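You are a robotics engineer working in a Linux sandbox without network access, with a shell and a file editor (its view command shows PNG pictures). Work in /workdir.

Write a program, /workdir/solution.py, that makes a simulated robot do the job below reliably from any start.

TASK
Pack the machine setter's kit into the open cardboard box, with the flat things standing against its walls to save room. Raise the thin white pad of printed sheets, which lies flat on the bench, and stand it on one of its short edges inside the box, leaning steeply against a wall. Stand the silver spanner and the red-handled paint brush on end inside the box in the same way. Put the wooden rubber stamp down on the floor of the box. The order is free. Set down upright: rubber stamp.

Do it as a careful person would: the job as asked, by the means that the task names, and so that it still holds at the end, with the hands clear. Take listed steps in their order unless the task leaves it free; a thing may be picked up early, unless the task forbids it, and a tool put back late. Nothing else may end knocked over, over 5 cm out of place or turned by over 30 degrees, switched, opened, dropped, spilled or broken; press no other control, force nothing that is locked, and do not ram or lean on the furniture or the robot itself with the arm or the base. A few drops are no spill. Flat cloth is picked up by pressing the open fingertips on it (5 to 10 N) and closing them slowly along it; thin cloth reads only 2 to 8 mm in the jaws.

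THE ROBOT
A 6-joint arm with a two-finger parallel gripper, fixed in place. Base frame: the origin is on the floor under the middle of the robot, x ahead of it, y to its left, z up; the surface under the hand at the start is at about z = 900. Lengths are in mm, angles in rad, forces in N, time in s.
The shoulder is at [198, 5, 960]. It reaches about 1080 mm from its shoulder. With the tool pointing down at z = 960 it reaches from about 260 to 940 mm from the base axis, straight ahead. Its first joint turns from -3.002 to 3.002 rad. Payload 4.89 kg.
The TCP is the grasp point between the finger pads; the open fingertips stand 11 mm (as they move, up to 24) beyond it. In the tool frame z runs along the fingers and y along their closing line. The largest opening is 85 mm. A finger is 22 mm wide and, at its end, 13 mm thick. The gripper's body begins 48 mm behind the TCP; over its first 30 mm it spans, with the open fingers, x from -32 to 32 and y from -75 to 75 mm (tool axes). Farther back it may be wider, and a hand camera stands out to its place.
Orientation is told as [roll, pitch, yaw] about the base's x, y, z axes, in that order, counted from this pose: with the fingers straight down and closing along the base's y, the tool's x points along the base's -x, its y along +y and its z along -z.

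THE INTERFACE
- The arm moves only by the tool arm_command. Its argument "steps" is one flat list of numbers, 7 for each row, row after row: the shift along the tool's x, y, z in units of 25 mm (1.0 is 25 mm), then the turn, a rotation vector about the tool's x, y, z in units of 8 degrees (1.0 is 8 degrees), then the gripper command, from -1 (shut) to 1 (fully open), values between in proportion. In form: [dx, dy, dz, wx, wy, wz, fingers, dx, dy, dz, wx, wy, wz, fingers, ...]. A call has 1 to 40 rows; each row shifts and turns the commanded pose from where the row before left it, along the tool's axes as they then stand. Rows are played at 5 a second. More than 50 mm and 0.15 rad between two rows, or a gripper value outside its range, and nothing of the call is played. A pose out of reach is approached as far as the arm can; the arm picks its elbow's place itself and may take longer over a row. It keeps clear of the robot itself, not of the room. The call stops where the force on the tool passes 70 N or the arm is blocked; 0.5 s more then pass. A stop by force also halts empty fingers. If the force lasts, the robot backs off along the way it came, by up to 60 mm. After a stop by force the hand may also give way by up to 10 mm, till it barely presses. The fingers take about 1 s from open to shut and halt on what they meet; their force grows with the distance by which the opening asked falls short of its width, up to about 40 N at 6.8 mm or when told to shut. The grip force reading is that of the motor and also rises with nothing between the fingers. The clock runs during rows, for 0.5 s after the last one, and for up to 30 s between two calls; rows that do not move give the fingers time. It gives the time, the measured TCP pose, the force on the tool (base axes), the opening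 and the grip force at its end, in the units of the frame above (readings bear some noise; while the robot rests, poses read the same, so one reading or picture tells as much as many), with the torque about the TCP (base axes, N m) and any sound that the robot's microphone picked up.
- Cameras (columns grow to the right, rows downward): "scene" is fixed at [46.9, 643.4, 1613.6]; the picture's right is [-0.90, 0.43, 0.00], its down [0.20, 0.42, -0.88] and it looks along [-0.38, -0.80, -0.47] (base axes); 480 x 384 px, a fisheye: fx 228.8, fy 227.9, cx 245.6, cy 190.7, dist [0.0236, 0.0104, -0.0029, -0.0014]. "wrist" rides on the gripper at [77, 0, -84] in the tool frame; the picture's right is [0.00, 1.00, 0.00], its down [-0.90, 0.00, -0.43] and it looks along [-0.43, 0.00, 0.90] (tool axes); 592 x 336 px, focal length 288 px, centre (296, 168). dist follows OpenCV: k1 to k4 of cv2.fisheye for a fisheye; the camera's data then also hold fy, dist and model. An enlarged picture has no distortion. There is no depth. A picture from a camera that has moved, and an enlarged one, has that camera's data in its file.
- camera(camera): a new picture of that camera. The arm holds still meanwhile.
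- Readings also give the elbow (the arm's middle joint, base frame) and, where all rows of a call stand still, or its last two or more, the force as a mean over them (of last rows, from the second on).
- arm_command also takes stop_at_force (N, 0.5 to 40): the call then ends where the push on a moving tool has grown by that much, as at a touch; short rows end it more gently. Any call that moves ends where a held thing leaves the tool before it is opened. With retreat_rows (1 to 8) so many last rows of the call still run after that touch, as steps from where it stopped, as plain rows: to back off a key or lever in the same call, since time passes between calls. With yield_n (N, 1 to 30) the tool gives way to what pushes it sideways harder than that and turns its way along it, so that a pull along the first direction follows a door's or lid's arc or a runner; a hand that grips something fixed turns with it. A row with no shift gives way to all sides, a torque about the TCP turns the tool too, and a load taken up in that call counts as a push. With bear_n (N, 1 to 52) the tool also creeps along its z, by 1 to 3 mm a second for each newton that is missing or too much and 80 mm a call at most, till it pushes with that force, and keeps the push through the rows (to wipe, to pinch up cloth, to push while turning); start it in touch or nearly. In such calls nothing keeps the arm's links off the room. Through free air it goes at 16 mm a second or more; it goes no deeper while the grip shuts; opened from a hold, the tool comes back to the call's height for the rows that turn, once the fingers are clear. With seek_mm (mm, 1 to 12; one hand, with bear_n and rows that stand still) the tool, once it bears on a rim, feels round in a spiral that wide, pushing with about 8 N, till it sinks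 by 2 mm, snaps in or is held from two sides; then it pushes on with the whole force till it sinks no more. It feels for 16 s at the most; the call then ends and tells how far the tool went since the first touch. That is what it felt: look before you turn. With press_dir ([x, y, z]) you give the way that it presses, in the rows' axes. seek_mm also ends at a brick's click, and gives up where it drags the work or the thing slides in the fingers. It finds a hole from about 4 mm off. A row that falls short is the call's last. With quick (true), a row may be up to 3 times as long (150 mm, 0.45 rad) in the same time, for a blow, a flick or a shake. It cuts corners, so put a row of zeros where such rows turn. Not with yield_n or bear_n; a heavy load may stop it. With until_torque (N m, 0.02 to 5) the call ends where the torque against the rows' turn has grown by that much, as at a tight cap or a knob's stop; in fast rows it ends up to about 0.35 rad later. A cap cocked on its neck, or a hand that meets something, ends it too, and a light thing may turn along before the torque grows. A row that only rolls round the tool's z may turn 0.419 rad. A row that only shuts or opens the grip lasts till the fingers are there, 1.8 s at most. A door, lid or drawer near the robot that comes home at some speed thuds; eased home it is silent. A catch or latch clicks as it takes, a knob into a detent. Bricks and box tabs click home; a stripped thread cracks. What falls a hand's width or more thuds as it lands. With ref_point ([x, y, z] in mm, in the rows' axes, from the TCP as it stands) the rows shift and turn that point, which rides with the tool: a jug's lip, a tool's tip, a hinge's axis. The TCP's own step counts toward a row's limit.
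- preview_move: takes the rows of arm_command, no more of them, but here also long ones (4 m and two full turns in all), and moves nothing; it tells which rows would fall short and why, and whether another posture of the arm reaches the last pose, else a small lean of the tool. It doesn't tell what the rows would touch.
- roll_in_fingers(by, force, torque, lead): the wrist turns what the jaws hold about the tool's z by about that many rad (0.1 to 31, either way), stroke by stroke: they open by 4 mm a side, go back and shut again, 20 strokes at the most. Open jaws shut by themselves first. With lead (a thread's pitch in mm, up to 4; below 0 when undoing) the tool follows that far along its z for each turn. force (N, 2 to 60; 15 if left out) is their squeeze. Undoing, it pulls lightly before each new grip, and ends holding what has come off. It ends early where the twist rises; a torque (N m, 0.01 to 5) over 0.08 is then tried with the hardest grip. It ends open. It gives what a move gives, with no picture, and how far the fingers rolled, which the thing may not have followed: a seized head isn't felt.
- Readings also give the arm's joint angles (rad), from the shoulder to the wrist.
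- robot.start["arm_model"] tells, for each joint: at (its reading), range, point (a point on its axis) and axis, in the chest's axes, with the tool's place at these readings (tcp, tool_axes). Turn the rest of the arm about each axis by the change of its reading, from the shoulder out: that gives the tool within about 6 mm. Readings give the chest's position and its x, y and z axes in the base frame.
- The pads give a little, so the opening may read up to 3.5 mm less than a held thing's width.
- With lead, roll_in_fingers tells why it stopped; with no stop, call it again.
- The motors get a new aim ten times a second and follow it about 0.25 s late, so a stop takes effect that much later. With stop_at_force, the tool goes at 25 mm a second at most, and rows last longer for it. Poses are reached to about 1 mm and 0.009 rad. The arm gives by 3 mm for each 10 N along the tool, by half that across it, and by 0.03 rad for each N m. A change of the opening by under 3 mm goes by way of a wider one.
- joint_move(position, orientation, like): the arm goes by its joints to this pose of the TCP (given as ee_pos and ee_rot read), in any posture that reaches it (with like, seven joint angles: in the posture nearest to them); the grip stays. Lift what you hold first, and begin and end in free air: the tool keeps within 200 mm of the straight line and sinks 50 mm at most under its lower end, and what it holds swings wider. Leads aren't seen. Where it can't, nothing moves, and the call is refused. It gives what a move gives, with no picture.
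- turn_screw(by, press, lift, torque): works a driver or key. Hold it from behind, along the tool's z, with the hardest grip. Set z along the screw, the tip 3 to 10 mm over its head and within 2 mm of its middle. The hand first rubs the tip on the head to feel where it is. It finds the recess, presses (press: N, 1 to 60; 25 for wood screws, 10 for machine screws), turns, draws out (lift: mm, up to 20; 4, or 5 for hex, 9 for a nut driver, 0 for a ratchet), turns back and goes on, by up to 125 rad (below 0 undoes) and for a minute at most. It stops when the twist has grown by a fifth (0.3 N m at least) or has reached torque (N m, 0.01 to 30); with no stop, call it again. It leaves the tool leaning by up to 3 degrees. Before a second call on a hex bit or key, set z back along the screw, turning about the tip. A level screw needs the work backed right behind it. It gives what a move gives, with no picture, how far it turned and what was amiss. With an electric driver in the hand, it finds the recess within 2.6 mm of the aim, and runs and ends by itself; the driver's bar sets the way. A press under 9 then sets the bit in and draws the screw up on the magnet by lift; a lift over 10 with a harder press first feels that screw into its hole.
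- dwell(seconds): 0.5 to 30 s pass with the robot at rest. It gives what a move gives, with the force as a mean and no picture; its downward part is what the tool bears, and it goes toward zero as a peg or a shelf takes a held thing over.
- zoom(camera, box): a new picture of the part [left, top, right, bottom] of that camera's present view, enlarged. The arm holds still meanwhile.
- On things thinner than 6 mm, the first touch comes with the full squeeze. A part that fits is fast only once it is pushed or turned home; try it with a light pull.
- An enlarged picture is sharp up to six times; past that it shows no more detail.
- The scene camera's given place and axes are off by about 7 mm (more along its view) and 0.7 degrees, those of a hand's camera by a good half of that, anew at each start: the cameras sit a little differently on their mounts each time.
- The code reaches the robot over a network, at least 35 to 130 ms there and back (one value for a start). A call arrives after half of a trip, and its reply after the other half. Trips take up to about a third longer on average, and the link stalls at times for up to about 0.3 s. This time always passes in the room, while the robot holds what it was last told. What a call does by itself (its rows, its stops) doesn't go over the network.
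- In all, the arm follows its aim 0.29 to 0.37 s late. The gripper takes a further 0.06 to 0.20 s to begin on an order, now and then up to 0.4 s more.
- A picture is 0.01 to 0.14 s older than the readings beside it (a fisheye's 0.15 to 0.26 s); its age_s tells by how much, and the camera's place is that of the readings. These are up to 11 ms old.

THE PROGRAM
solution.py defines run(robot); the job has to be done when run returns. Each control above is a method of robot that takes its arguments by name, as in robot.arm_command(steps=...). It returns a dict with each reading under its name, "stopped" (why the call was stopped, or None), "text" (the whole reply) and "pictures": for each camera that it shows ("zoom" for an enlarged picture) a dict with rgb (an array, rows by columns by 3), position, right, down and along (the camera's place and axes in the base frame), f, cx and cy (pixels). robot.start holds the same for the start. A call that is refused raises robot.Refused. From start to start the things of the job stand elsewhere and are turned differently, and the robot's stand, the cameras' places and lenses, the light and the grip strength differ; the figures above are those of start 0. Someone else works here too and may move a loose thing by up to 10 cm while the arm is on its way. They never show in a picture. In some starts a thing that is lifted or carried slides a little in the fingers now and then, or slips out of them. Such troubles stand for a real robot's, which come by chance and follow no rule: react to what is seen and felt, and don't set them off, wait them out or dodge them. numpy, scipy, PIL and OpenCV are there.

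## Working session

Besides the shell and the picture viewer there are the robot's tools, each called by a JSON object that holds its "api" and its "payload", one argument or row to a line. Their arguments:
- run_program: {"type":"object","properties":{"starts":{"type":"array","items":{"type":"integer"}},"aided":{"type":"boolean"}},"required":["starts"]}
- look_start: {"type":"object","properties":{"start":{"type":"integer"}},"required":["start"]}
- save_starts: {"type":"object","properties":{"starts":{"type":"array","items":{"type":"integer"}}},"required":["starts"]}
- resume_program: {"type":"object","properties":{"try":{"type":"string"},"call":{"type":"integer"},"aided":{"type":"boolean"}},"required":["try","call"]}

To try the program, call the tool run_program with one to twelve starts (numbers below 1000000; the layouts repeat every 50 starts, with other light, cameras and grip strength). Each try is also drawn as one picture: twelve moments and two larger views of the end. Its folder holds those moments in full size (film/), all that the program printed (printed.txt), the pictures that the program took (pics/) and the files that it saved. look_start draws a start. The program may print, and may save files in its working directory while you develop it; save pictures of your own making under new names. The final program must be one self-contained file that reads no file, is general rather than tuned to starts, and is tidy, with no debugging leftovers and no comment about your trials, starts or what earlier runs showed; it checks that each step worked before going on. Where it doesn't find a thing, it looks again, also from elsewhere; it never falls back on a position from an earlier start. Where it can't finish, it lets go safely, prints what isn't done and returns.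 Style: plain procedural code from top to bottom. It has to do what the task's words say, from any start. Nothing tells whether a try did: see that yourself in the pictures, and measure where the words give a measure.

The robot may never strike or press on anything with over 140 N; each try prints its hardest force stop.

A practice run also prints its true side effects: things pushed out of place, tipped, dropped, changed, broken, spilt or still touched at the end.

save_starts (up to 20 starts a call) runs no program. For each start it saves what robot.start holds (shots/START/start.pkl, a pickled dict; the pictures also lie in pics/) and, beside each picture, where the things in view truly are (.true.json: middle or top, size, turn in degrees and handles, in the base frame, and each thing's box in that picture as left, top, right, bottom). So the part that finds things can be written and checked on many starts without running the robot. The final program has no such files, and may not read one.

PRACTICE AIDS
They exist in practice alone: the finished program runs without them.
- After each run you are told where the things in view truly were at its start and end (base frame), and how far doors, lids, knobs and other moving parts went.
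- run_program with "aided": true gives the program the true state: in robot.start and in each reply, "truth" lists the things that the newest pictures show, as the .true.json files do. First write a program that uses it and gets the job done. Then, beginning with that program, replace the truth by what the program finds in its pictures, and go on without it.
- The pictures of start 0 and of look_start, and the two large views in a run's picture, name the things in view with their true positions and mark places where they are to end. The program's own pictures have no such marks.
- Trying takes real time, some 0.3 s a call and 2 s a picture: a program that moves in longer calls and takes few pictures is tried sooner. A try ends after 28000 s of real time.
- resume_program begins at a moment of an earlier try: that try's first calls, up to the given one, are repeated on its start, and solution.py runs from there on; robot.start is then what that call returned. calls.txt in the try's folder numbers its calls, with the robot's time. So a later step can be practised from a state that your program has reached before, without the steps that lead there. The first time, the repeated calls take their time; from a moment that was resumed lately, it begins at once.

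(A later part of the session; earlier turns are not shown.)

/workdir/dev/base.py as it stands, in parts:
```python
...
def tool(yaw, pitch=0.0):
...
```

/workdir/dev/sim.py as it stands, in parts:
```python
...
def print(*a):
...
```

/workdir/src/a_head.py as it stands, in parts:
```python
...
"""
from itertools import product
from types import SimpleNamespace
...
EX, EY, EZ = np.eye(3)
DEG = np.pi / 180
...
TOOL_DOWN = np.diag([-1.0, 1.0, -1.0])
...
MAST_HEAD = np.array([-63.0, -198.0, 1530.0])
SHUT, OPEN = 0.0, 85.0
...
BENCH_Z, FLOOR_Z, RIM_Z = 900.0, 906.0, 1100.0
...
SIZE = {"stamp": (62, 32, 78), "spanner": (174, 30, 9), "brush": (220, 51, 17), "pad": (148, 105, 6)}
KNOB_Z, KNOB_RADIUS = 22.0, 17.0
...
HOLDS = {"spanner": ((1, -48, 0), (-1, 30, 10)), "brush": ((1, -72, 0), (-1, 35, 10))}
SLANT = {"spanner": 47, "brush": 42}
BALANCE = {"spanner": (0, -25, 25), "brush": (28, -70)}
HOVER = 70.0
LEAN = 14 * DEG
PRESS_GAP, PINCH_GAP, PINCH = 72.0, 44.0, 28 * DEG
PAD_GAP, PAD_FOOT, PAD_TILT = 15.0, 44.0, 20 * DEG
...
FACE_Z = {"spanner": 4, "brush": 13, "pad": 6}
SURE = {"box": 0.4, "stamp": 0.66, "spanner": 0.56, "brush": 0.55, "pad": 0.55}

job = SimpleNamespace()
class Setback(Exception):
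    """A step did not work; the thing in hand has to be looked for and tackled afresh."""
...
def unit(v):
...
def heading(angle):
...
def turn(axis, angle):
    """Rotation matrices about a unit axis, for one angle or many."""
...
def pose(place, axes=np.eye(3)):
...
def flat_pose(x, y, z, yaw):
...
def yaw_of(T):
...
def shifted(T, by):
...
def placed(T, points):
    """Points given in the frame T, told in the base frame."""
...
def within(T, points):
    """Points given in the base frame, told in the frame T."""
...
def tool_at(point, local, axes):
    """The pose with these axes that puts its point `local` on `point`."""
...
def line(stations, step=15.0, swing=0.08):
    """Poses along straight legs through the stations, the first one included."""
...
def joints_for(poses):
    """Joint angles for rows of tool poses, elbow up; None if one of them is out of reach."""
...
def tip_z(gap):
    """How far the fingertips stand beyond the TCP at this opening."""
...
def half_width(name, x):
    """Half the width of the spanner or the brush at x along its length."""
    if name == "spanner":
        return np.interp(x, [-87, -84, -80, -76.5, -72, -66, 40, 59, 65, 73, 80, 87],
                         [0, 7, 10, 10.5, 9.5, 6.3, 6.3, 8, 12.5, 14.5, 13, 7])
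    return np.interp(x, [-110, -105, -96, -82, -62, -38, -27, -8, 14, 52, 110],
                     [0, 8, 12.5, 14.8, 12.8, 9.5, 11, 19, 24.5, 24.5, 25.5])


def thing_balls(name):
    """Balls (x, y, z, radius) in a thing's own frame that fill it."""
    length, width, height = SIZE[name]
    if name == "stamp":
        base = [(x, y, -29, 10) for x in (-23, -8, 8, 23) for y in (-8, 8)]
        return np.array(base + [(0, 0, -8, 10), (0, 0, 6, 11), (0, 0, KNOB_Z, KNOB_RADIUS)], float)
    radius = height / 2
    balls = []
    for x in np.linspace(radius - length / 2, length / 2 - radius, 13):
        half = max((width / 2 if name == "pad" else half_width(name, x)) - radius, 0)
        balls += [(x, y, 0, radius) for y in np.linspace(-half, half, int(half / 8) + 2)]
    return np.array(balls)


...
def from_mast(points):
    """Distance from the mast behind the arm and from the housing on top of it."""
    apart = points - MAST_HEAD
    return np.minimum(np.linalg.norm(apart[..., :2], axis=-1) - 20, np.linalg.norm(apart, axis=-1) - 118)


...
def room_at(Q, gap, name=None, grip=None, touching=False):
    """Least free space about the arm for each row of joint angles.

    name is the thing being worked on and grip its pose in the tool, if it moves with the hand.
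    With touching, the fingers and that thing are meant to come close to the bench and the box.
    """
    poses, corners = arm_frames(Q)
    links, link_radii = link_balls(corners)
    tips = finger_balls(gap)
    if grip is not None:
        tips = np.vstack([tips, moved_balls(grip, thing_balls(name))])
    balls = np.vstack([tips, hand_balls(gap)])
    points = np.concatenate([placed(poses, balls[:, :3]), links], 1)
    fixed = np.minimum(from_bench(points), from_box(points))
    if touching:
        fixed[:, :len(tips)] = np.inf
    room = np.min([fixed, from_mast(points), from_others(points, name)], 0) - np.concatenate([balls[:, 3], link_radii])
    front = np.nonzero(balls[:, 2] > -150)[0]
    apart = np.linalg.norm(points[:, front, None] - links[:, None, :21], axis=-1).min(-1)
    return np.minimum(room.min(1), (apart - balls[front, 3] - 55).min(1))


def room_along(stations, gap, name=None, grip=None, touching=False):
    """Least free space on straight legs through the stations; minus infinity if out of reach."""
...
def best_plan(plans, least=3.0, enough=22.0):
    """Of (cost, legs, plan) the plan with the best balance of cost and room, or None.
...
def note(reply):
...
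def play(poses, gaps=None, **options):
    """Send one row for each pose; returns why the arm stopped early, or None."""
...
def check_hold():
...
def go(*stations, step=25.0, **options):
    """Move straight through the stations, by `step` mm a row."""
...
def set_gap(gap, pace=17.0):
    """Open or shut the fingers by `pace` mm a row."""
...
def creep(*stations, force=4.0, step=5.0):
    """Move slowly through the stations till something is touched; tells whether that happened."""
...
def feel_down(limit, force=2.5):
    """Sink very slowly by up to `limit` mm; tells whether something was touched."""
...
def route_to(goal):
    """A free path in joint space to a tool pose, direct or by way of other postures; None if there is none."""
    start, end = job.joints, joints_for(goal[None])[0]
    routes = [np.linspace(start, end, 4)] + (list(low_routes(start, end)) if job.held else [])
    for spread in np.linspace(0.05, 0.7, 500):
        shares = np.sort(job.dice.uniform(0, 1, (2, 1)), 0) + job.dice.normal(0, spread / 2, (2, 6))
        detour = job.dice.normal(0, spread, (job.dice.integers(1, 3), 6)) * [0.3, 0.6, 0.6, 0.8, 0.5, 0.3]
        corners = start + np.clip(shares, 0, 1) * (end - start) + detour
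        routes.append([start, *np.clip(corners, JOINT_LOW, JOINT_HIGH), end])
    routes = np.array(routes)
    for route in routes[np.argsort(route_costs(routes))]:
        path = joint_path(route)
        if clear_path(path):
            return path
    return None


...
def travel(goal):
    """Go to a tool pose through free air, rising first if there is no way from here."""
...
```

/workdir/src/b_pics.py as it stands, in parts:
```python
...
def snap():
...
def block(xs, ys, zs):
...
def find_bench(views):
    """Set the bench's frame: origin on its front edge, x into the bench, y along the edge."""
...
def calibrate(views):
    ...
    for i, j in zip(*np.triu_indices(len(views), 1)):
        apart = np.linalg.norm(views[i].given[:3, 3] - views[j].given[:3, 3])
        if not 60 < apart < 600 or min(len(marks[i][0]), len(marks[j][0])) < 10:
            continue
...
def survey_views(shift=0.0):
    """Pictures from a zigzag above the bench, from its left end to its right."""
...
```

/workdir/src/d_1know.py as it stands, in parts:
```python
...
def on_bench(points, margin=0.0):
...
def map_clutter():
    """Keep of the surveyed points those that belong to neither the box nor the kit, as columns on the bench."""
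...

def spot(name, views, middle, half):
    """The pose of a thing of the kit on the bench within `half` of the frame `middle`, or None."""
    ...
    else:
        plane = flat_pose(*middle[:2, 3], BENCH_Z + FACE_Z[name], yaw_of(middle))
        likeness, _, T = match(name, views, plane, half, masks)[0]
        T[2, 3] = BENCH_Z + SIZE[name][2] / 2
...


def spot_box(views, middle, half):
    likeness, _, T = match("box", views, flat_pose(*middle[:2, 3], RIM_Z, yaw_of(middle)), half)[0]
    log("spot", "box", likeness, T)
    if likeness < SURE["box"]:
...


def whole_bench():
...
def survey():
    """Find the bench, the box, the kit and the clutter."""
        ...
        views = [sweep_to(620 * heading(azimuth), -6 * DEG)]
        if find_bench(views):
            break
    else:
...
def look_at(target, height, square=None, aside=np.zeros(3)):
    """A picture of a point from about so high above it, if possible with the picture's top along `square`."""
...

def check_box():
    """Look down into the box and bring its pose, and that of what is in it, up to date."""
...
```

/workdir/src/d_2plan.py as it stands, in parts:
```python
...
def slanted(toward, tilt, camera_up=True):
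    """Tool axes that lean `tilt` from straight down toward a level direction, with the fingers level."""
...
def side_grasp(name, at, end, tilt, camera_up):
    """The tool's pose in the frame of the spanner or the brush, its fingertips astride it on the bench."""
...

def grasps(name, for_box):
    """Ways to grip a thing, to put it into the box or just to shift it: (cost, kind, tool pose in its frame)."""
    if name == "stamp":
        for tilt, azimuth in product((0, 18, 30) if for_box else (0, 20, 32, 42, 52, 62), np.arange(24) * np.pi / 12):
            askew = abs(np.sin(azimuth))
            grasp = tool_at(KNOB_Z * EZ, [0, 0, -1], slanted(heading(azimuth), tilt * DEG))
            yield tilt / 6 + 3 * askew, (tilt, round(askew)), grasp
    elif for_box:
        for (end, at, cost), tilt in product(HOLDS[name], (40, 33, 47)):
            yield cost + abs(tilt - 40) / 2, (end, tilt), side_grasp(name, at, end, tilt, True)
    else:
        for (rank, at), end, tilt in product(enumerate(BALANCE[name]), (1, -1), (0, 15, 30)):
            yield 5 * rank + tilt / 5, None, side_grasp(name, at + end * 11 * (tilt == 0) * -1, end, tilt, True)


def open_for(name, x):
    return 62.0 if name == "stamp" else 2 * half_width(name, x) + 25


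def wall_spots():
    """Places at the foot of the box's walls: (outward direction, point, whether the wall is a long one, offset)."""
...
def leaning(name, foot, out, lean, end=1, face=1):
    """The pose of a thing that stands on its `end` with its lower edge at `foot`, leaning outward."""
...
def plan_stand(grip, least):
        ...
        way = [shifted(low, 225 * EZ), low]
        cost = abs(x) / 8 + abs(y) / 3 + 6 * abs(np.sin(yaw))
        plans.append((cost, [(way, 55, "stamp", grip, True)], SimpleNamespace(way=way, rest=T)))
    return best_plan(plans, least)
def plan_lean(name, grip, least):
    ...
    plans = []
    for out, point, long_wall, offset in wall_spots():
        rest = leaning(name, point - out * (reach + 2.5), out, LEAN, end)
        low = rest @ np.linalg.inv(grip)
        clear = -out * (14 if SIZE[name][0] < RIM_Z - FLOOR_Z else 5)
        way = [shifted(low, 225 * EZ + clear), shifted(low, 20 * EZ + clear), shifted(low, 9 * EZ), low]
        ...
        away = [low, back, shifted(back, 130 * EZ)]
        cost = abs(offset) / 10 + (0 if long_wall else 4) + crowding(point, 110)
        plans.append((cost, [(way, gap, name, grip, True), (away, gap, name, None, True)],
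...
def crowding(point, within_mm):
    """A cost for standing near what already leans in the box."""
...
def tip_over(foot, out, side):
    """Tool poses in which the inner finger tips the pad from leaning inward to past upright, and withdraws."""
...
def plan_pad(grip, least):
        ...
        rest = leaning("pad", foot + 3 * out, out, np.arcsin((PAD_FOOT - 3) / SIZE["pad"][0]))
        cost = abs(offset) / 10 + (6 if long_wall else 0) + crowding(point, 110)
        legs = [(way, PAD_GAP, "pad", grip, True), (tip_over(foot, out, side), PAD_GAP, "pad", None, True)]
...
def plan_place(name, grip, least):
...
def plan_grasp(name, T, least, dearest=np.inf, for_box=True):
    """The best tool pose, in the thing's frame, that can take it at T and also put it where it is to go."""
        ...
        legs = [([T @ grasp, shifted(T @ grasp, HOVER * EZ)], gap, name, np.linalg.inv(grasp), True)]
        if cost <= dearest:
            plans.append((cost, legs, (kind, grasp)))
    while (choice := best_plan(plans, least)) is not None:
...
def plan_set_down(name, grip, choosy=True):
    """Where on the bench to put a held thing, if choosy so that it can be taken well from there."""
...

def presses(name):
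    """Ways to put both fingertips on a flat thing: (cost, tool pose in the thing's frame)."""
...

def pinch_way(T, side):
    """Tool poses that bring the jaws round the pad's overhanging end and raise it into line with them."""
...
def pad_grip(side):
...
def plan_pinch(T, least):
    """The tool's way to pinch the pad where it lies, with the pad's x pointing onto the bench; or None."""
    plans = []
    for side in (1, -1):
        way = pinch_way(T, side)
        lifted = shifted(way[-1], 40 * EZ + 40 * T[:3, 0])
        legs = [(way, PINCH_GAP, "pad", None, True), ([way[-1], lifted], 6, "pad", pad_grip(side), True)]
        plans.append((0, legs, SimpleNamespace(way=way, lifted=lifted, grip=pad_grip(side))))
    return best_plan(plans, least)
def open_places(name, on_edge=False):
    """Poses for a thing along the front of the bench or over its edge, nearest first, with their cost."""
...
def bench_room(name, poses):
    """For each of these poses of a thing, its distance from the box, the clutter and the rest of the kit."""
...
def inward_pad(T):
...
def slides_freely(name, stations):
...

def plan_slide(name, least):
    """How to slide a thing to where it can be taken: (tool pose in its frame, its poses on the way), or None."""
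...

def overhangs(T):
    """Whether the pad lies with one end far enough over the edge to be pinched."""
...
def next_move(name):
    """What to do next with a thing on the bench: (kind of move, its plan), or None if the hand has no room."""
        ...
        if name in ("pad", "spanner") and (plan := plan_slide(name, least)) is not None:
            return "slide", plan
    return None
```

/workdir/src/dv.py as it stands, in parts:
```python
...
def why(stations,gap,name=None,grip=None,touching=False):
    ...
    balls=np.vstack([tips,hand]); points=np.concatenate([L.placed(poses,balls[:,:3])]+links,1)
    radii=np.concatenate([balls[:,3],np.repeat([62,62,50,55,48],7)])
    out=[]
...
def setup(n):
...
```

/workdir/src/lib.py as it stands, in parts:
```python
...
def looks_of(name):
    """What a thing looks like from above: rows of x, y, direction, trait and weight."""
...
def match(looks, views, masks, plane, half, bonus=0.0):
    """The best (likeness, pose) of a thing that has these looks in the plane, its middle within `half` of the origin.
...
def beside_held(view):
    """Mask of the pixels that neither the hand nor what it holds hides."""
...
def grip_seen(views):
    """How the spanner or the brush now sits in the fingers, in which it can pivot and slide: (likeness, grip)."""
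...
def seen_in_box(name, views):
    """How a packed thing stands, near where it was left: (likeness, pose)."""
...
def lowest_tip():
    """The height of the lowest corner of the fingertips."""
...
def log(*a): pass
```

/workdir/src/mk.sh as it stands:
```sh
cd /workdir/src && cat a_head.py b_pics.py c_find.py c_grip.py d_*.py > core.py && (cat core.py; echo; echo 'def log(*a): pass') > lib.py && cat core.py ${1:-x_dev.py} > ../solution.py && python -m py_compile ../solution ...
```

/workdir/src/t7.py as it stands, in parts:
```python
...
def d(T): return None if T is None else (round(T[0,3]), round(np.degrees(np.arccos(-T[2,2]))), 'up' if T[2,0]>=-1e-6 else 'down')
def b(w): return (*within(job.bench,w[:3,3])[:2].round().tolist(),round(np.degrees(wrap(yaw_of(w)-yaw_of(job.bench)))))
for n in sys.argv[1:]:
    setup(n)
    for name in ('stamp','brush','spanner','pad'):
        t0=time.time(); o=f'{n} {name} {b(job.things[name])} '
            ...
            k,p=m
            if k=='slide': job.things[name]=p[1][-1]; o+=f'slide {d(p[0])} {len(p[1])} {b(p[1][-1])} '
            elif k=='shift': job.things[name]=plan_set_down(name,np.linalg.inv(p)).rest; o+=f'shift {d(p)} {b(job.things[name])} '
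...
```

```bash
cd /workdir/src && python - <<'EOF'
s=open('d_1know.py').read()
def rep(a,b):
    global s
    assert a in s, a
    s=s.replace(a,b)
rep('''def spot(name, views, middle, half):''','''def spot(name, views, middle, half, bonus=0.0):''')
rep('''likeness, _, T = match(name, views, plane, half, masks)[0]''','''likeness, T = match(looks_of(name), views, masks, plane, half, bonus)''')
rep('''    likeness, _, T = match("box", views, flat_pose(*middle[:2, 3], RIM_Z, yaw_of(middle)), half)[0]
''','''    """The pose of the box, from its rim, within `half` of the frame `middle`; or None."""
    plane = flat_pose(*middle[:2, 3], RIM_Z, yaw_of(middle))
    likeness, T = match(looks_of("box"), views, [beside_held(view) for view in views], plane, half)
''')
rep('''        if find_bench(views):
            break''','''        if views[0] is not None and find_bench(views):
            break''')
s=s[:s.index('def check_box():')]+'''def apart(a, b):
    """How far two poses differ, with a turn counted at 100 mm from its axis."""
    return np.linalg.norm(a[:3, 3] - b[:3, 3]) + 100 * Rotation.from_matrix(a[:3, :3].T @ b[:3, :3]).magnitude()


def find_box():
    """Look down into the box and bring its pose, and that of what is in it, up to date."""
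    for height in (330, 330, 380, 380):
        view = look_at(job.box[:3, 3] + (RIM_Z - BENCH_Z) * EZ, height, yaw_of(job.box) + np.pi / 2)
        box = spot_box([view], job.box, (150, 150))
        if box is not None:
            change, moved = box @ np.linalg.inv(job.box), apart(box, job.box)
            job.things.update({name: change @ job.things[name] for name in job.packed})
            job.box = box
            if moved < 25:
                return view
    raise Setback("the box was not found again")


def check_box():
    """Make sure that what has been packed stands in the box as it should."""
    views = [find_box()]
    for name in list(job.packed):
        likeness, T = seen_in_box(name, views[:1])
        log("inbox", name, likeness, T)
        if likeness > SURE["packed"]:
            job.things[name] = T
        else:
            job.packed.remove(name)
            job.lost.add(name)


def search(name):
    """Look for a thing round its last place, then all over the bench."""
    last = job.things.get(name)
    T = None
    if last is not None:
        T = spot(name, [look_at(last[:3, 3], 420)], last, (220, 220))
    if T is None:
        look_at(placed(job.bench, [[150, 500, 0]])[0], 520)
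        T = spot(name, survey_views(job.dice.uniform(-45, 45)), *whole_bench())
    if T is None:
        raise Setback(f"the {name} was not found")
    job.things[name] = T
    job.lost.discard(name)
    if last is None:
        map_clutter()


def still_there(name, last):
    """Whether a thing is about at its last pose; if it looks the same both ways round, it is taken the old way."""
    T = job.things[name]
    if name in ("pad", "stamp") and T[:3, 0] @ last[:3, 0] < 0 and T[2, 2] > 0.9:
        T = job.things[name] = T @ pose([0, 0, 0], turn(EZ, np.pi))
    return np.linalg.norm(T[:3, 3] - last[:3, 3]) < 12 and T[:3, 0] @ last[:3, 0] > (0.9 if name == "stamp" else 0.99)


def look_again(name):
    """Look at a thing from here, and from better places if it is not as expected; tells whether it is."""
    last = job.things[name]
    T = spot(name, [snap()], last, (60, 60), 0.08)
    if T is not None:
        job.things[name] = T
    if T is None or not still_there(name, last):
        search(name)
    return still_there(name, last)
'''
open('d_1know.py','w').write(s)

s=open('a_head.py').read()
rep('"brush": 0.55, "pad": 0.55}','"brush": 0.55, "pad": 0.55, "held": 0.3, "packed": 0.3}')
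open('a_head.py','w').write(s)

s=open('d_2plan.py').read()
rep(s[s.index('def grasps(name, for_box):'):s.index('def open_for(')],'''def grasps(name, for_box):
    """Ways to grip a thing, to put it into the box or just to shift it: (cost, kind, tool pose in its frame)."""
    if name == "stamp":
        tilts = (0, 18, 30) if for_box else (0, 20, 32, 42, 52, 62, 75)
        for tilt, azimuth, beyond in product(tilts, np.arange(24) * np.pi / 12, (-1, 14)):
            askew = abs(np.sin(azimuth))
            grasp = tool_at(KNOB_Z * EZ, [0, 0, beyond], slanted(heading(azimuth), tilt * DEG))
            yield tilt / 6 + 3 * askew + (beyond + 1) / 5, (tilt, round(askew)), grasp
    elif for_box:
        for (end, at, cost), more in product(HOLDS[name], (0, -7, 6)):
            yield cost + abs(more) / 2, (end, more), side_grasp(name, at, end, SLANT[name] + more, True)
    else:
        for (rank, at), end, tilt in product(enumerate(BALANCE[name]), (1, -1), (0, 15, 30)):
            yield 5 * rank + tilt / 5, None, side_grasp(name, at + end * 11 * (tilt == 0), end, tilt, True)


'''.replace('at + end * 11 * (tilt == 0)','at - end * 11 * (tilt == 0)'))
rep('''def wall_spots():''','''def lowest_tip(tool, gap):
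    """The height of the lowest corner of the fingertips."""
    return placed(tool, block((-11, 11), (-gap / 2, gap / 2), [tip_z(gap)]))[:, 2].min()


def detour(goal):
    """A cost for not staying where the tool already is."""
    return min(apart(goal, job.aim) / 20, 8)


def wall_spots():''')
rep('''        cost = abs(x) / 8 + abs(y) / 3 + 6 * abs(np.sin(yaw))
        plans.append((cost, [(way, 55, "stamp", grip, True)], SimpleNamespace(way=way, rest=T)))''','''        cost = abs(x) / 8 + abs(y) / 3 + 6 * abs(np.sin(yaw)) + detour(way[0])
        plans.append((cost, [(way, 55, "stamp", grip, True)], SimpleNamespace(way=way, rest=T)))''')
rep('''    for out, point, long_wall, offset in wall_spots():
        rest = leaning(name, point - out * (reach + 2.5), out, LEAN, end)
        low = rest @ np.linalg.inv(grip)
''','''    for (out, point, long_wall, offset), stand_off in product(wall_spots(), (2.5, 8, 14)):
        low = leaning(name, point - out * (reach + stand_off), out, LEAN, end) @ np.linalg.inv(grip)
        rest = leaning(name, point - out * (reach + stand_off), out, LEAN + stand_off / 170, end)
''')
rep('''        cost = abs(offset) / 10 + (0 if long_wall else 4) + crowding(point, 110)''','''        cost = abs(offset) / 10 + (0 if long_wall else 4) + stand_off + crowding(point, 110) + detour(way[0])''')
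rep('''(6 if long_wall else 0) + crowding(point, 110)''','''(6 if long_wall else 0) + crowding(point, 110) + detour(way[0])''')
rep('''        if cost <= dearest:
''','''        if cost <= dearest and (name != "stamp" or lowest_tip(T @ grasp, 31) > BENCH_Z + 2):
''')
rep(s[s.index('def presses(name):'):s.index('def pinch_way(')],'''def presses(name, gap):
    """Ways to put both fingertips on a flat thing: (cost, tool pose in the thing's frame)."""
    top = 1.0 if name == "spanner" else SIZE[name][2] / 2
    spots = [(0, 0)] if gap else product((0, -30, 30, -55, 55), (0, -30, 30))
    azimuths = np.arange(0, 360, 90 if gap else 45) * DEG
    for spot, azimuth, tilt, camera_up in product(spots, azimuths, (0, 15, 28, 42), (True, False)):
        x, y = (np.add(spot, np.outer((-1, 1), heading(azimuth + np.pi / 2)[:2]) * (gap / 2 + 4))).T
        if (tilt or camera_up) and np.all(np.abs(y) < half_width(name, x)):
            edge = 0 if tilt == 0 else -11 if camera_up else 11
            press = tool_at(np.array([*spot, top]), [edge, 0, tip_z(gap)], slanted(heading(azimuth), tilt * DEG, camera_up))
            yield tilt / 4 + np.hypot(*spot) / 8 + (0 if camera_up else 8), press


def free_presses(name, gap, least):
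    """The cheapest presses for which the hand has room where the thing lies."""
    T = job.things[name]
    free = ((cost, press) for cost, press in sorted(presses(name, gap), key=lambda entry: entry[0])
            if room_along([T @ press, shifted(T @ press, HOVER * EZ)], gap, name, None, True) >= least)
    return list(islice(free, 12))


''')
rep('''        lifted = shifted(way[-1], 40 * EZ + 40 * T[:3, 0])
        legs = [(way, PINCH_GAP, "pad", None, True), ([way[-1], lifted], 6, "pad", pad_grip(side), True)]
        plans.append((0, legs, SimpleNamespace(way=way, lifted=lifted, grip=pad_grip(side))))''','''        lift = [way[-1], shifted(way[-1], 25 * EZ + 15 * T[:3, 0]), shifted(way[-1], 45 * EZ + inward * T[:3, 0])]
        legs = [(way, PINCH_GAP, "pad", None, True), (lift, 6, "pad", pad_grip(side), True)]
        plans.append(((90 - inward) / 10, legs, SimpleNamespace(way=way, lift=lift, grip=pad_grip(side))))''')
rep('''    for side in (1, -1):
        way = pinch_way(T, side)''','''    for side, inward in product((1, -1), (90, 40)):
        way = pinch_way(T, side)''')
rep(s[s.index('def plan_slide(name, least):'):s.index('def overhangs(T):')],'''def best_slide(name, gap, pressing, ways, least):
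    """Of these presses and these ways for a thing, the pair that leaves the hand most room; or None."""
    plans = []
    for (cost, press), way in product(pressing, ways):
        stations = list(line(way) @ press) + [shifted(way[-1] @ press, 130 * EZ)]
        plans.append((cost + 2 * len(way), [(stations, gap, name, None, True)], SimpleNamespace(gap=gap, press=press, way=way)))
    return best_plan(plans, least)


def plan_slide(name, least):
    """How to slide a thing, under two spread fingertips, to where it can be taken; or None."""
    T, pressing = job.things[name], free_presses(name, PRESS_GAP, least)
    for _, goal in open_places(name, name == "pad")[:260] if pressing else []:
        ways = [[T, goal]] + [[T, pose(T[:3, 3] + share * (goal[:3, 3] - T[:3, 3]), axes), goal]
                              for share, axes in ((0.6, T[:3, :3]), (0.0, goal[:3, :3]))]
        ways = [way for way in ways if slides_freely(name, way)]
        if ways and (plan_pinch(inward_pad(goal), least + 8) if name == "pad" else plan_grasp(name, goal, least + 8, 5)) is not None:
            plan = best_slide(name, PRESS_GAP, pressing, ways, least)
            if plan is not None:
                return plan
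    return None


def plan_nudge(name, least):
    """How to draw a thing out of a tight corner under the shut fingers; or None."""
    T, pressing = job.things[name], free_presses(name, SHUT, least)
    goals = np.array([shifted(T, far * heading(angle)) for far, angle in product((30, 60, 100, 150), np.arange(16) * np.pi / 8)])
    goals = np.concatenate([[T], goals[on_bench(goals[:, :3, 3], 60)]])
    depth = within(job.bench, goals[:, :3, 3])[:, 0]
    worth = np.minimum(bench_room(name, goals), 70) - np.abs(depth - 120) / 4
    for k in np.argsort(-worth) if pressing else []:
        if worth[k] > worth[0] + 5 and slides_freely(name, [T, goals[k]]):
            plan = best_slide(name, SHUT, pressing, [[T, goals[k]]], least)
            if plan is not None:
                return plan
    return None


''')
rep('''            return "slide", plan
    return None''','''            return "slide", plan
    if name != "stamp" and (plan := plan_nudge(name, 4)) is not None:
        return "slide", plan
    return None''')
open('d_2plan.py','w').write(s)

s=open('a_head.py').read()
rep('from itertools import product','from itertools import islice, product')
rep('''    """Half the width of the spanner or the brush at x along its length."""
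''','''    """Half the width of a flat thing at x along its length."""
    if name == "pad":
        return SIZE["pad"][1] / 2 + 0 * x
''')
rep('''        half = max((width / 2 if name == "pad" else half_width(name, x)) - radius, 0)''','''        half = max(half_width(name, x) - radius, 0)''')
rep('''    length, width, height = SIZE[name]
''','''    length, _, height = SIZE[name]
''')
rep('''    apart = points - MAST_HEAD
    return np.minimum(np.linalg.norm(apart[..., :2], axis=-1) - 20, np.linalg.norm(apart, axis=-1) - 118)''','''    offset = points - MAST_HEAD
    return np.minimum(np.linalg.norm(offset[..., :2], axis=-1) - 20, np.linalg.norm(offset, axis=-1) - 118)''')
rep('''    apart = np.linalg.norm(points[:, front, None] - links[:, None, :21], axis=-1).min(-1)
    return np.minimum(room.min(1), (apart - balls[front, 3] - 55).min(1))''','''    from_links = np.linalg.norm(points[:, front, None] - links[:, None, :21], axis=-1).min(-1)
    return np.minimum(room.min(1), (from_links - balls[front, 3] - 55).min(1))''')
rep('''        detour = job.dice.normal(0, spread, (job.dice.integers(1, 3), 6)) * [0.3, 0.6, 0.6, 0.8, 0.5, 0.3]
        corners = start + np.clip(shares, 0, 1) * (end - start) + detour''','''        bulge = job.dice.normal(0, spread, (job.dice.integers(1, 3), 6)) * [0.3, 0.6, 0.6, 0.8, 0.5, 0.3]
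        corners = start + np.clip(shares, 0, 1) * (end - start) + bulge''')
open('a_head.py','w').write(s)
s=open('b_pics.py').read()
rep('''        apart = np.linalg.norm(views[i].given[:3, 3] - views[j].given[:3, 3])
        if not 60 < apart < 600''','''        base = np.linalg.norm(views[i].given[:3, 3] - views[j].given[:3, 3])
        if not 60 < base < 600''')
open('b_pics.py','w').write(s)
EOF
cat > d_3act.py <<'EOF'


# ---------------------------------------------------------------- handling

def touch_down(goal, level):
    """Bring the fingertips down on a surface; tells how far over the expected level they came to rest."""
    if not creep(shifted(goal, 4 * EZ)):
        feel_down(9)
    log("touch", lowest_tip(job.tool, job.width) - level)
    return lowest_tip(job.tool, job.width) - level


def rise(by):
    """Go straight up by as much of this as the arm can."""
    tops = [shifted(job.aim, height * EZ) for height in np.linspace(by, by / 4, 4)]
    for top in [top for top in tops if joints_for(top[None]) is not None][:1] * 2:
        if play(line([job.aim, top], 15)[1:]) is None:
            break
    check_hold()


def hover(name, local, gap):
    """Bring the tool over a thing; tells whether that still lies where the plan has it."""
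    job.gap = gap
    travel(shifted(job.things[name] @ local, HOVER * EZ))
    if not look_again(name):
        return False
    over = shifted(job.things[name] @ local, HOVER * EZ)
    (go if apart(over, job.aim) < 40 else travel)(over)
    return True


def slide(name, plan):
    """Slide a flat thing along the bench under the fingertips."""
    if not hover(name, plan.press, plan.gap):
        return
    start = job.things[name]
    if abs(touch_down(start @ plan.press, lowest_tip(start @ plan.press, plan.gap))) < 3:
        push = dict(bear_n=12, press_dir=list(-job.aim[2, :3]))
        play([job.aim] * 4, **push)
        poses = line([start] + plan.way[1:], 10, 0.05)[1:] @ plan.press
        for part in np.array_split(poses, len(poses) // 40 + 1):
            part[:, 2, 3] = job.aim[2, 3]
            if play(part, **dict(push, press_dir=list(-job.aim[2, :3]))):
                break
        job.things[name] = job.tool @ np.linalg.inv(plan.press)
    rise(12)
    rise(120)
    look_again(name)


def hold(name, grip):
    job.held, job.held_width, job.grip = name, job.width, grip
    log("held", name)


def take(name, grasp):
    """Grip the stamp, the spanner or the brush and lift it; tells whether it is in the hand."""
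    gap = open_for(name, grasp[0, 3])
    if not hover(name, grasp, gap):
        return False
    T = job.things[name]
    if name == "stamp":
        width, there = 2 * KNOB_RADIUS, not creep(T @ grasp)
    else:
        width, high = gap - 25, touch_down(T @ grasp, BENCH_Z)
        there, T = -3 < high < 8, shifted(T, high * (high > 3) * EZ)
        go(shifted(job.aim, (0.7 - (tip_z(width) - tip_z(gap)) * job.aim[2, 2]) * EZ))
    if there:
        set_gap(SHUT, 8)
        log("shut", job.width, width)
    if not there or abs(job.width - width) > 6:
        set_gap(gap)
        rise(HOVER)
        look_again(name)
        return False
    hold(name, np.linalg.inv(job.tool) @ T)
    go(shifted(job.aim, 15 * EZ), step=5)
    go(shifted(job.aim, (HOVER - 15) * EZ), step=12)
    return True


def pinch(plan):
    """Pinch the pad's overhanging end and lift it; tells whether it is in the hand."""
    job.gap = PINCH_GAP
    travel(plan.way[0])
    log("prepinch", snap())
    blocked = creep(plan.way[1], plan.way[2], force=6)
    if not blocked:
        go(*plan.way[3:], step=6)
        set_gap(SHUT, 4)
        log("shut", job.width, 6)
    if blocked or abs(job.width - SIZE["pad"][2]) > 3:
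        set_gap(PINCH_GAP, 6)
        go(*plan.way[:2][::-1] if blocked else plan.way[::-1], step=10)
        search("pad")
        return False
    hold("pad", plan.grip)
    go(*plan.lift[1:], step=10)
    return True


def pick_up(name):
    """Get a thing from the bench into the hand, moving it to a better place first where that is needed."""
    if name in job.lost:
        search(name)
    for _ in range(8):
        move = next_move(name)
        if move is None:
            job.lost.add(name)
            raise Setback(f"the hand has no room to take the {name}")
        kind, plan = move
        log("move", name, kind)
        if kind == "slide":
            slide(name, plan)
        elif pinch(plan) if kind == "pinch" else take(name, plan):
            if kind != "shift":
                return
            set_down(name)
    raise Setback(f"the {name} could not be gripped")


def set_down(name):
    """Put the held thing down on the bench."""
    plan = plan_set_down(name, job.grip) or plan_set_down(name, job.grip, False)
    if plan is None:
        raise Setback(f"the bench has no room for the {name}")
    travel(plan.way[0])
    if not creep(shifted(plan.way[1], 8 * EZ), force=3):
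        feel_down(25, 2.0)
    if name != "stamp":
        go(shifted(job.aim, 0.7 * EZ))
    let_go(plan.rest, plan.gap, 6)
    rise(HOVER)


def let_go(rest, gap, pace=3.0):
    job.things[job.held], job.held = rest, None
    set_gap(gap, pace)


def check_grip(views):
    """See how the spanner or the brush now sits in the fingers; tells how far that is from what was thought."""
    if job.held not in SLANT:
        return 0.0
    likeness, grip = grip_seen(views)
    change = apart(grip, job.grip)
    log("grip", likeness, job.dbg, change, views[-1])
    if likeness < SURE["held"] or change < 7:
        return 0.0
    job.grip = grip
    return change


def line_up(name):
    """Carry the held thing over its place in the box, making sure of the box and the grip; returns the plan."""
    checked = False
    for _ in range(5):
        plan = plan_place(name, job.grip, 10) or plan_place(name, job.grip, 3)
        if plan is None:
            break
        over = plan.way[0]
        if checked and apart(over, job.aim) < 90:
            travel(over)
            return plan
        stations = [shifted(over, -far * unit(over[:3, 2] * [1, 1, 0])) for far in (110, 55) if name in SLANT]
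        views = []
        for station in [T for T in stations if room_along([T, over], job.width, name, job.grip) > 10][:1] + [over]:
            travel(station)
            views.append(snap())
        log("over", views[-1])
        check_grip(views)
        box = spot_box(views, job.box, (130, 130))
        checked = box is not None and apart(box, job.box) < 10
        if not checked:
            old = job.box
            find_box()
            checked = apart(old, job.box) < 6
            if checked:
                travel(over)
    raise Setback(f"the box has no room for the {name}")


def lower(name, plan):
    """Lower the held thing to the floor of the box; tells whether it stands there as planned."""
    low = plan.way[-1]
    touched = creep(*plan.way[1:-1], shifted(low, 8 * EZ), force=3) or feel_down(22, 2.0)
    high = job.tool[2, 3] - low[2, 3]
    log("floor", touched, high)
    if touched and high < (9 if name in SLANT else 15) and (name not in SLANT or check_grip([snap()]) < 14):
        return True
    go(*[T for T in plan.way[::-1] if T[2, 3] > job.aim[2, 3]], step=12)
    return False


def put_in(name):
    """Carry the held thing into the box and leave it there."""
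    for _ in range(3):
        plan = line_up(name)
        if lower(name, plan):
            break
    else:
        raise Setback(f"the {name} did not come to stand on the floor of the box")
    if name == "stamp":
        let_go(plan.rest, 55)
        go(plan.way[0])
    elif name == "pad":
        foot = job.tool[:3, 3] + job.tool[:3, 2] * (FLOOR_Z + 1 - job.tool[2, 3]) / job.tool[2, 2]
        foot[2] = FLOOR_Z
        let_go(plan.rest, PAD_GAP)
        poses = tip_over(foot, plan.out, plan.side)
        go(*poses[1:-1], step=5)
        log("tipped", job.reply["ft_force"])
        go(poses[-1])
    else:
        let_go(plan.rest, plan.gap)
        go(shifted(job.aim, plan.away[1][:3, 3] - plan.away[0][:3, 3]), step=10)
        go(plan.away[2])
    job.packed.append(name)


def free_hand():
    """After a setback: raise the hand, and set down what it still holds or note where that was lost."""
    name = job.held
    if name:
        try:
            rise(60)
            return set_down(name)
        except Setback:
            if job.held and job.width > 0.4 * job.held_width:
                raise
        if job.held:
            job.things[name] = flat_pose(*(job.tool @ job.grip)[:2, 3], BENCH_Z + SIZE[name][2] / 2, 0)
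        job.held = None
        job.lost.add(name)
    rise(100)


def run(robot):
    job.__dict__.update(robot=robot, camera_fix=np.eye(4), calibrated=False, cast=0, held=None, things={}, packed=[],
                        gap=OPEN, dice=np.random.default_rng(1))
    note(robot.start)
    job.aim = job.tool
    survey()
    job.lost = set(SIZE) - set(job.things)
    find_box()
    for name in [name for name in ORDER for _ in range(4)] + list(ORDER) * 2:
        if name not in job.packed:
            try:
                pick_up(name)
                put_in(name)
                job.gap = OPEN
                check_box()
            except Setback as setback:
                log("setback", name, str(setback))
                free_hand()
    log("END", job.packed)
EOF
sed -i 's/^HOVER = 70.0/ORDER = ("stamp", "brush", "spanner", "pad")\nHOVER = 70.0/' a_head.py
sh mk.sh && python - <<'EOF'
s=open('/workdir/src/t7.py').read()
s=s.replace("setup(n)\n","setup(n); job.dice=np.random.default_rng(1); job.aim=pose([200,-500,1300],TOOL_DOWN)\n")
s=s.replace("job.things[name]=p[1][-1]; o+=f'slide {d(p[0])} {len(p[1])} {b(p[1][-1])} '","job.things[name]=p.way[-1]; o+=f'slide {p.gap} {d(p.press)} {len(p.way)} {b(p.way[-1])} '")
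open('/workdir/src/t7.py','w').write(s)
EOF
cd /workdir/src; time python t7.py 9 27 20 23 43 12 17 5 0 28
```

```text
9 stamp (485.0, -508.0, 94) shift (-3, 52, 'up') (200.0, -487.0, 90) take (0, 0, 'up') place [0. 0.] 0.9
9 brush (117.0, 573.0, -87) shift (28, 0, 'up') (150.0, 493.0, -30) take (-77, 42, 'up') place [100.  -0.] 0.7
9 spanner (279.0, 581.0, 179) shift (-5, 15, 'up') (200.0, 563.0, 120) take (-57, 47, 'up') place [-0. 74.] 0.7
9 pad (192.0, 218.0, 39) slide 72.0 (0, 0, 'up') 2 (26.0, 213.0, 0) pinch  place [ -0. -77.] 0.6
27 stamp (346.0, -286.0, 144) take (0, 0, 'up') place [0. 0.] 0.2
27 brush (155.0, 630.0, 112) take (-77, 42, 'up') place [100.  -0.] 0.2
27 spanner (171.0, 904.0, -143) shift (2, 30, 'up') (150.0, 692.0, 150) take (-57, 47, 'up') place [-104.    0.] 1.1
27 pad (85.0, 307.0, 77) slide 72.0 (0, 0, 'up') 2 (26.0, 342.0, 0) pinch  place [ 0. 77.] 1.0
20 stamp (211.0, -233.0, 91) take (0, 0, 'up') place [0. 0.] 0.2
20 brush (225.0, 565.0, -118) shift (28, 0, 'up') (200.0, 547.0, -60) take (-75, 35, 'up') place [100.  -0.] 0.8
20 spanner (174.0, 836.0, 131) slide 72.0 (0, 28, 'down') 2 (150.0, 827.0, 120) take (-57, 47, 'up') place [-104.    0.] 0.5
20 pad (92.0, 331.0, -126) slide 72.0 (0, 0, 'up') 2 (26.0, 337.0, -180) pinch  place [  0. -77.] 1.4
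23 stamp (92.0, -569.0, -138) take (0, 0, 'up') place [0. 0.] 0.2
23 brush (231.0, 394.0, 83) shift (-70, 0, 'up') (150.0, 550.0, 60) take (-75, 35, 'up') place [100.   0.] 0.8
23 spanner (71.0, 902.0, 112) take (-57, 47, 'up') place [  0. -74.] 0.3
23 pad (98.0, 265.0, 98) slide 72.0 (0, 0, 'up') 3 (26.0, 270.0, -180) pinch  place [-107.   -0.] 1.1
43 stamp (167.0, -438.0, -128) take (0, 0, 'up') place [0. 0.] 0.2
43 brush (281.0, 408.0, 90) take (-77, 42, 'up') place [-100.   -0.] 0.2
43 spanner (79.0, 504.0, -56) shift (0, 0, 'up') (150.0, 444.0, -30) take (-57, 47, 'up') place [-0. 74.] 2.5
43 pad (195.0, 113.0, -160) slide 72.0 (0, 0, 'up') 2 (26.0, 304.0, -180) pinch  place [ 42. -77.] 1.0
12 stamp (56.0, -607.0, -54) take (0, 0, 'up') place [0. 0.] 0.2
12 brush (259.0, 398.0, -160) shift (28, 0, 'up') (150.0, 374.0, -150) take (-77, 42, 'up') place [100.   0.] 0.7
12 spanner (125.0, 765.0, -63) shift (0, 0, 'up') (150.0, 724.0, -30) take (-57, 47, 'up') place [-104.   -0.] 0.6
12 pad (137.0, 181.0, 132) slide 72.0 (0, 0, 'up') 2 (26.0, 269.0, 180) pinch  place [ 0. 77.] 1.1
17 stamp (434.0, -591.0, -173) NONE 1.0
17 brush (291.0, 473.0, 18) take (-77, 42, 'up') place [ -0. -70.] 0.1
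17 spanner (129.0, 785.0, 122) take (-57, 47, 'up') place [104.  -0.] 0.4
17 pad (59.0, 349.0, 178) slide 72.0 (0, 0, 'up') 2 (26.0, 347.0, -180) pinch  place [-107.    0.] 1.1
5 stamp (30.0, -635.0, 132) take (0, 0, 'up') place [0. 0.] 0.2
5 brush (264.0, 400.0, -44) take (-77, 42, 'up') place [100.   0.] 0.2
5 spanner (85.0, 782.0, 42) take (-57, 47, 'up') place [-104.    0.] 0.2
5 pad (63.0, 352.0, 12) slide 72.0 (0, 0, 'up') 2 (26.0, 367.0, 0) pinch  place [ 0. 77.] 1.0
0 stamp (210.0, -357.0, -118) take (0, 0, 'up') place [0. 0.] 0.2
0 brush (108.0, 455.0, 173) take (-77, 42, 'up') place [-100.   -0.] 0.3
0 spanner (117.0, 723.0, 171) shift (0, 0, 'up') (150.0, 705.0, 120) take (-57, 47, 'up') place [104.   0.] 0.7
0 pad (74.0, 294.0, -109) slide 72.0 (0, 0, 'up') 2 (26.0, 285.0, -180) pinch  place [-0. 77.] 1.1
28 stamp (396.0, -540.0, 22) take (0, 30, 'up') place [-20.   0.] 1.5
28 brush (176.0, 437.0, -84) shift (28, 0, 'up') (200.0, 405.0, -90) take (-77, 42, 'up') place [ 30. -70.] 0.6
28 spanner (93.0, 816.0, 173) shift (2, 30, 'up') (150.0, 615.0, 150) take (-54, 40, 'up') place [-104.    0.] 1.3
28 pad (44.0, 350.0, -90) slide 72.0 (0, 0, 'up') 2 (26.0, 335.0, 0) pinch  place [107.  -0.] 1.0
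real	0m33.163s
user	0m32.198s
sys	0m1.061s
```

```bash
cd /workdir/src && cat > t13.py <<'EOF'
from dv import *
from lib import *
import lib as L
views,tr=setup(sys.argv[1]); name=sys.argv[2]; job.dice=np.random.default_rng(1); job.aim=pose([200,-500,1300],TOOL_DOWN)
T=job.things[name]; R=[]
print('box',job.box[:3,3],np.degrees(yaw_of(job.box)),'thing',T[:3,3],np.degrees(yaw_of(T)),'bench',np.degrees(yaw_of(job.bench)))
for fb in (True,False):
  for cost,kind,g in grasps(name,fb):
    st=[T@g,shifted(T@g,HOVER*EZ)]; gap=open_for(name,g[0,3])
    r=room_along(st,gap,name,np.linalg.inv(g),True)
    if r>-40: R.append((r,fb,cost,kind,st,gap,g))
R.sort(key=lambda e:-e[0])
for r,fb,cost,kind,st,gap,g in R[:14]: print(round(r,1),fb,round(cost,1),kind,st[0][:3,2].round(2),why(st,gap,name,np.linalg.inv(g),True),np.degrees(joints_for(st[0][None])[0]).round())
k=np.argsort([np.linalg.norm(v.pose[:2,3]-T[:2,3]) for v in views])[:2]
cv2.imwrite('/workdir/tmp.png',np.hstack([views[i].rgb for i in k])[...,::-1])
EOF
python - <<'EOF'
s=open('/workdir/src/dv.py').read()
s=s.replace("np.repeat([62,62,50,55,48],7)","np.repeat([54,60,44,48,45],7)")
open('/workdir/src/dv.py','w').write(s)
EOF
python t13.py 17 stamp
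```

```text
box [ 253. -403.  900.] -44.0 thing [ 122. -957.  939.] 142.0 bench -44.9945663601428
0.1 False 11.5 (42, 0) [ 0.25 -0.62 -0.74] box 0 row 0/6 link0 at [-47. -64. 233.] total 0 [-100.   52.   57.  147.   69.  155.]
0.0 False 12.4 (52, 0) [ 0.47 -0.63 -0.62] box 0 row 0/6 link0 at [-52. -86. 224.] total 0 [-104.   55.   58.  151.   52.  143.]
-1.6 False 12.1 (42, 1) [ 0.08 -0.66 -0.74] box -2 row 0/6 link0 at [-43. -50. 235.] total -2 [-97.  52.  59. 152.  81. 170.]
-3.1 False 10.8 (42, 0) [ 0.4  -0.53 -0.74] box -3 row 0/6 link0 at [-49. -79. 224.] total -3 [-102.   55.   51.  136.   60.  139.]
-3.6 False 14.1 (62, 0) [ 0.53 -0.71 -0.47] box -4 row 0/6 link0 at [-52. -98. 214.] total -4 [-105.   57.   61.  167.   46.  149.]
-4.6 False 11.7 (52, 0) [ 0.62 -0.49 -0.62] box -5 row 0/6 link0 at [ -52. -103.  209.] total -5 [-106.   58.   48.  132.   43.  123.]
-7.2 False 9.4 (52, 0) [ 0.47 -0.63 -0.62] box -7 row 0/6 link0 at [-48. -89. 216.] total -7 [-103.   57.   55.  151.   53.  143.]
-8.1 False 8.5 (42, 0) [ 0.25 -0.62 -0.74] box -8 row 0/6 link0 at [-43. -67. 224.] total -8 [-99.  55.  54. 146.  70. 156.]
-10.1 False 7.8 (42, 0) [ 0.4  -0.53 -0.74] box -10 row 0/6 link0 at [-45. -82. 216.] total -10 [-102.   57.   49.  136.   60.  140.]
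-10.2 False 11.1 (62, 0) [ 0.53 -0.71 -0.47] box -10 row 0/6 link0 at [ -17. -152.  241.] total -10 [-105.   59.   58.  167.   46.  149.]
-10.3 False 9.1 (42, 1) [ 0.08 -0.66 -0.74] box -10 row 0/6 link0 at [-39. -54. 227.] total -10 [-97.  54.  56. 151.  81. 170.]
-10.3 False 13.3 (62, 0) [ 0.7  -0.54 -0.47] box -10 row 0/6 link0 at [ -26. -167.  237.] total -10 [-107.   60.   52.  145.   34.  129.]
-10.5 False 13.2 (52, 0) [ 0.3  -0.73 -0.62] other -11 row 0/6 link3 at [ 210. -455.  145.] total -11 [-101.   53.   63.  163.   65.  158.]
-10.6 False 10.0 (42, 0) [ 0.53 -0.41 -0.74] box -11 row 0/6 link0 at [-47. -96. 207.] total -11 [-104.   59.   41.  120.   52.  121.]
```

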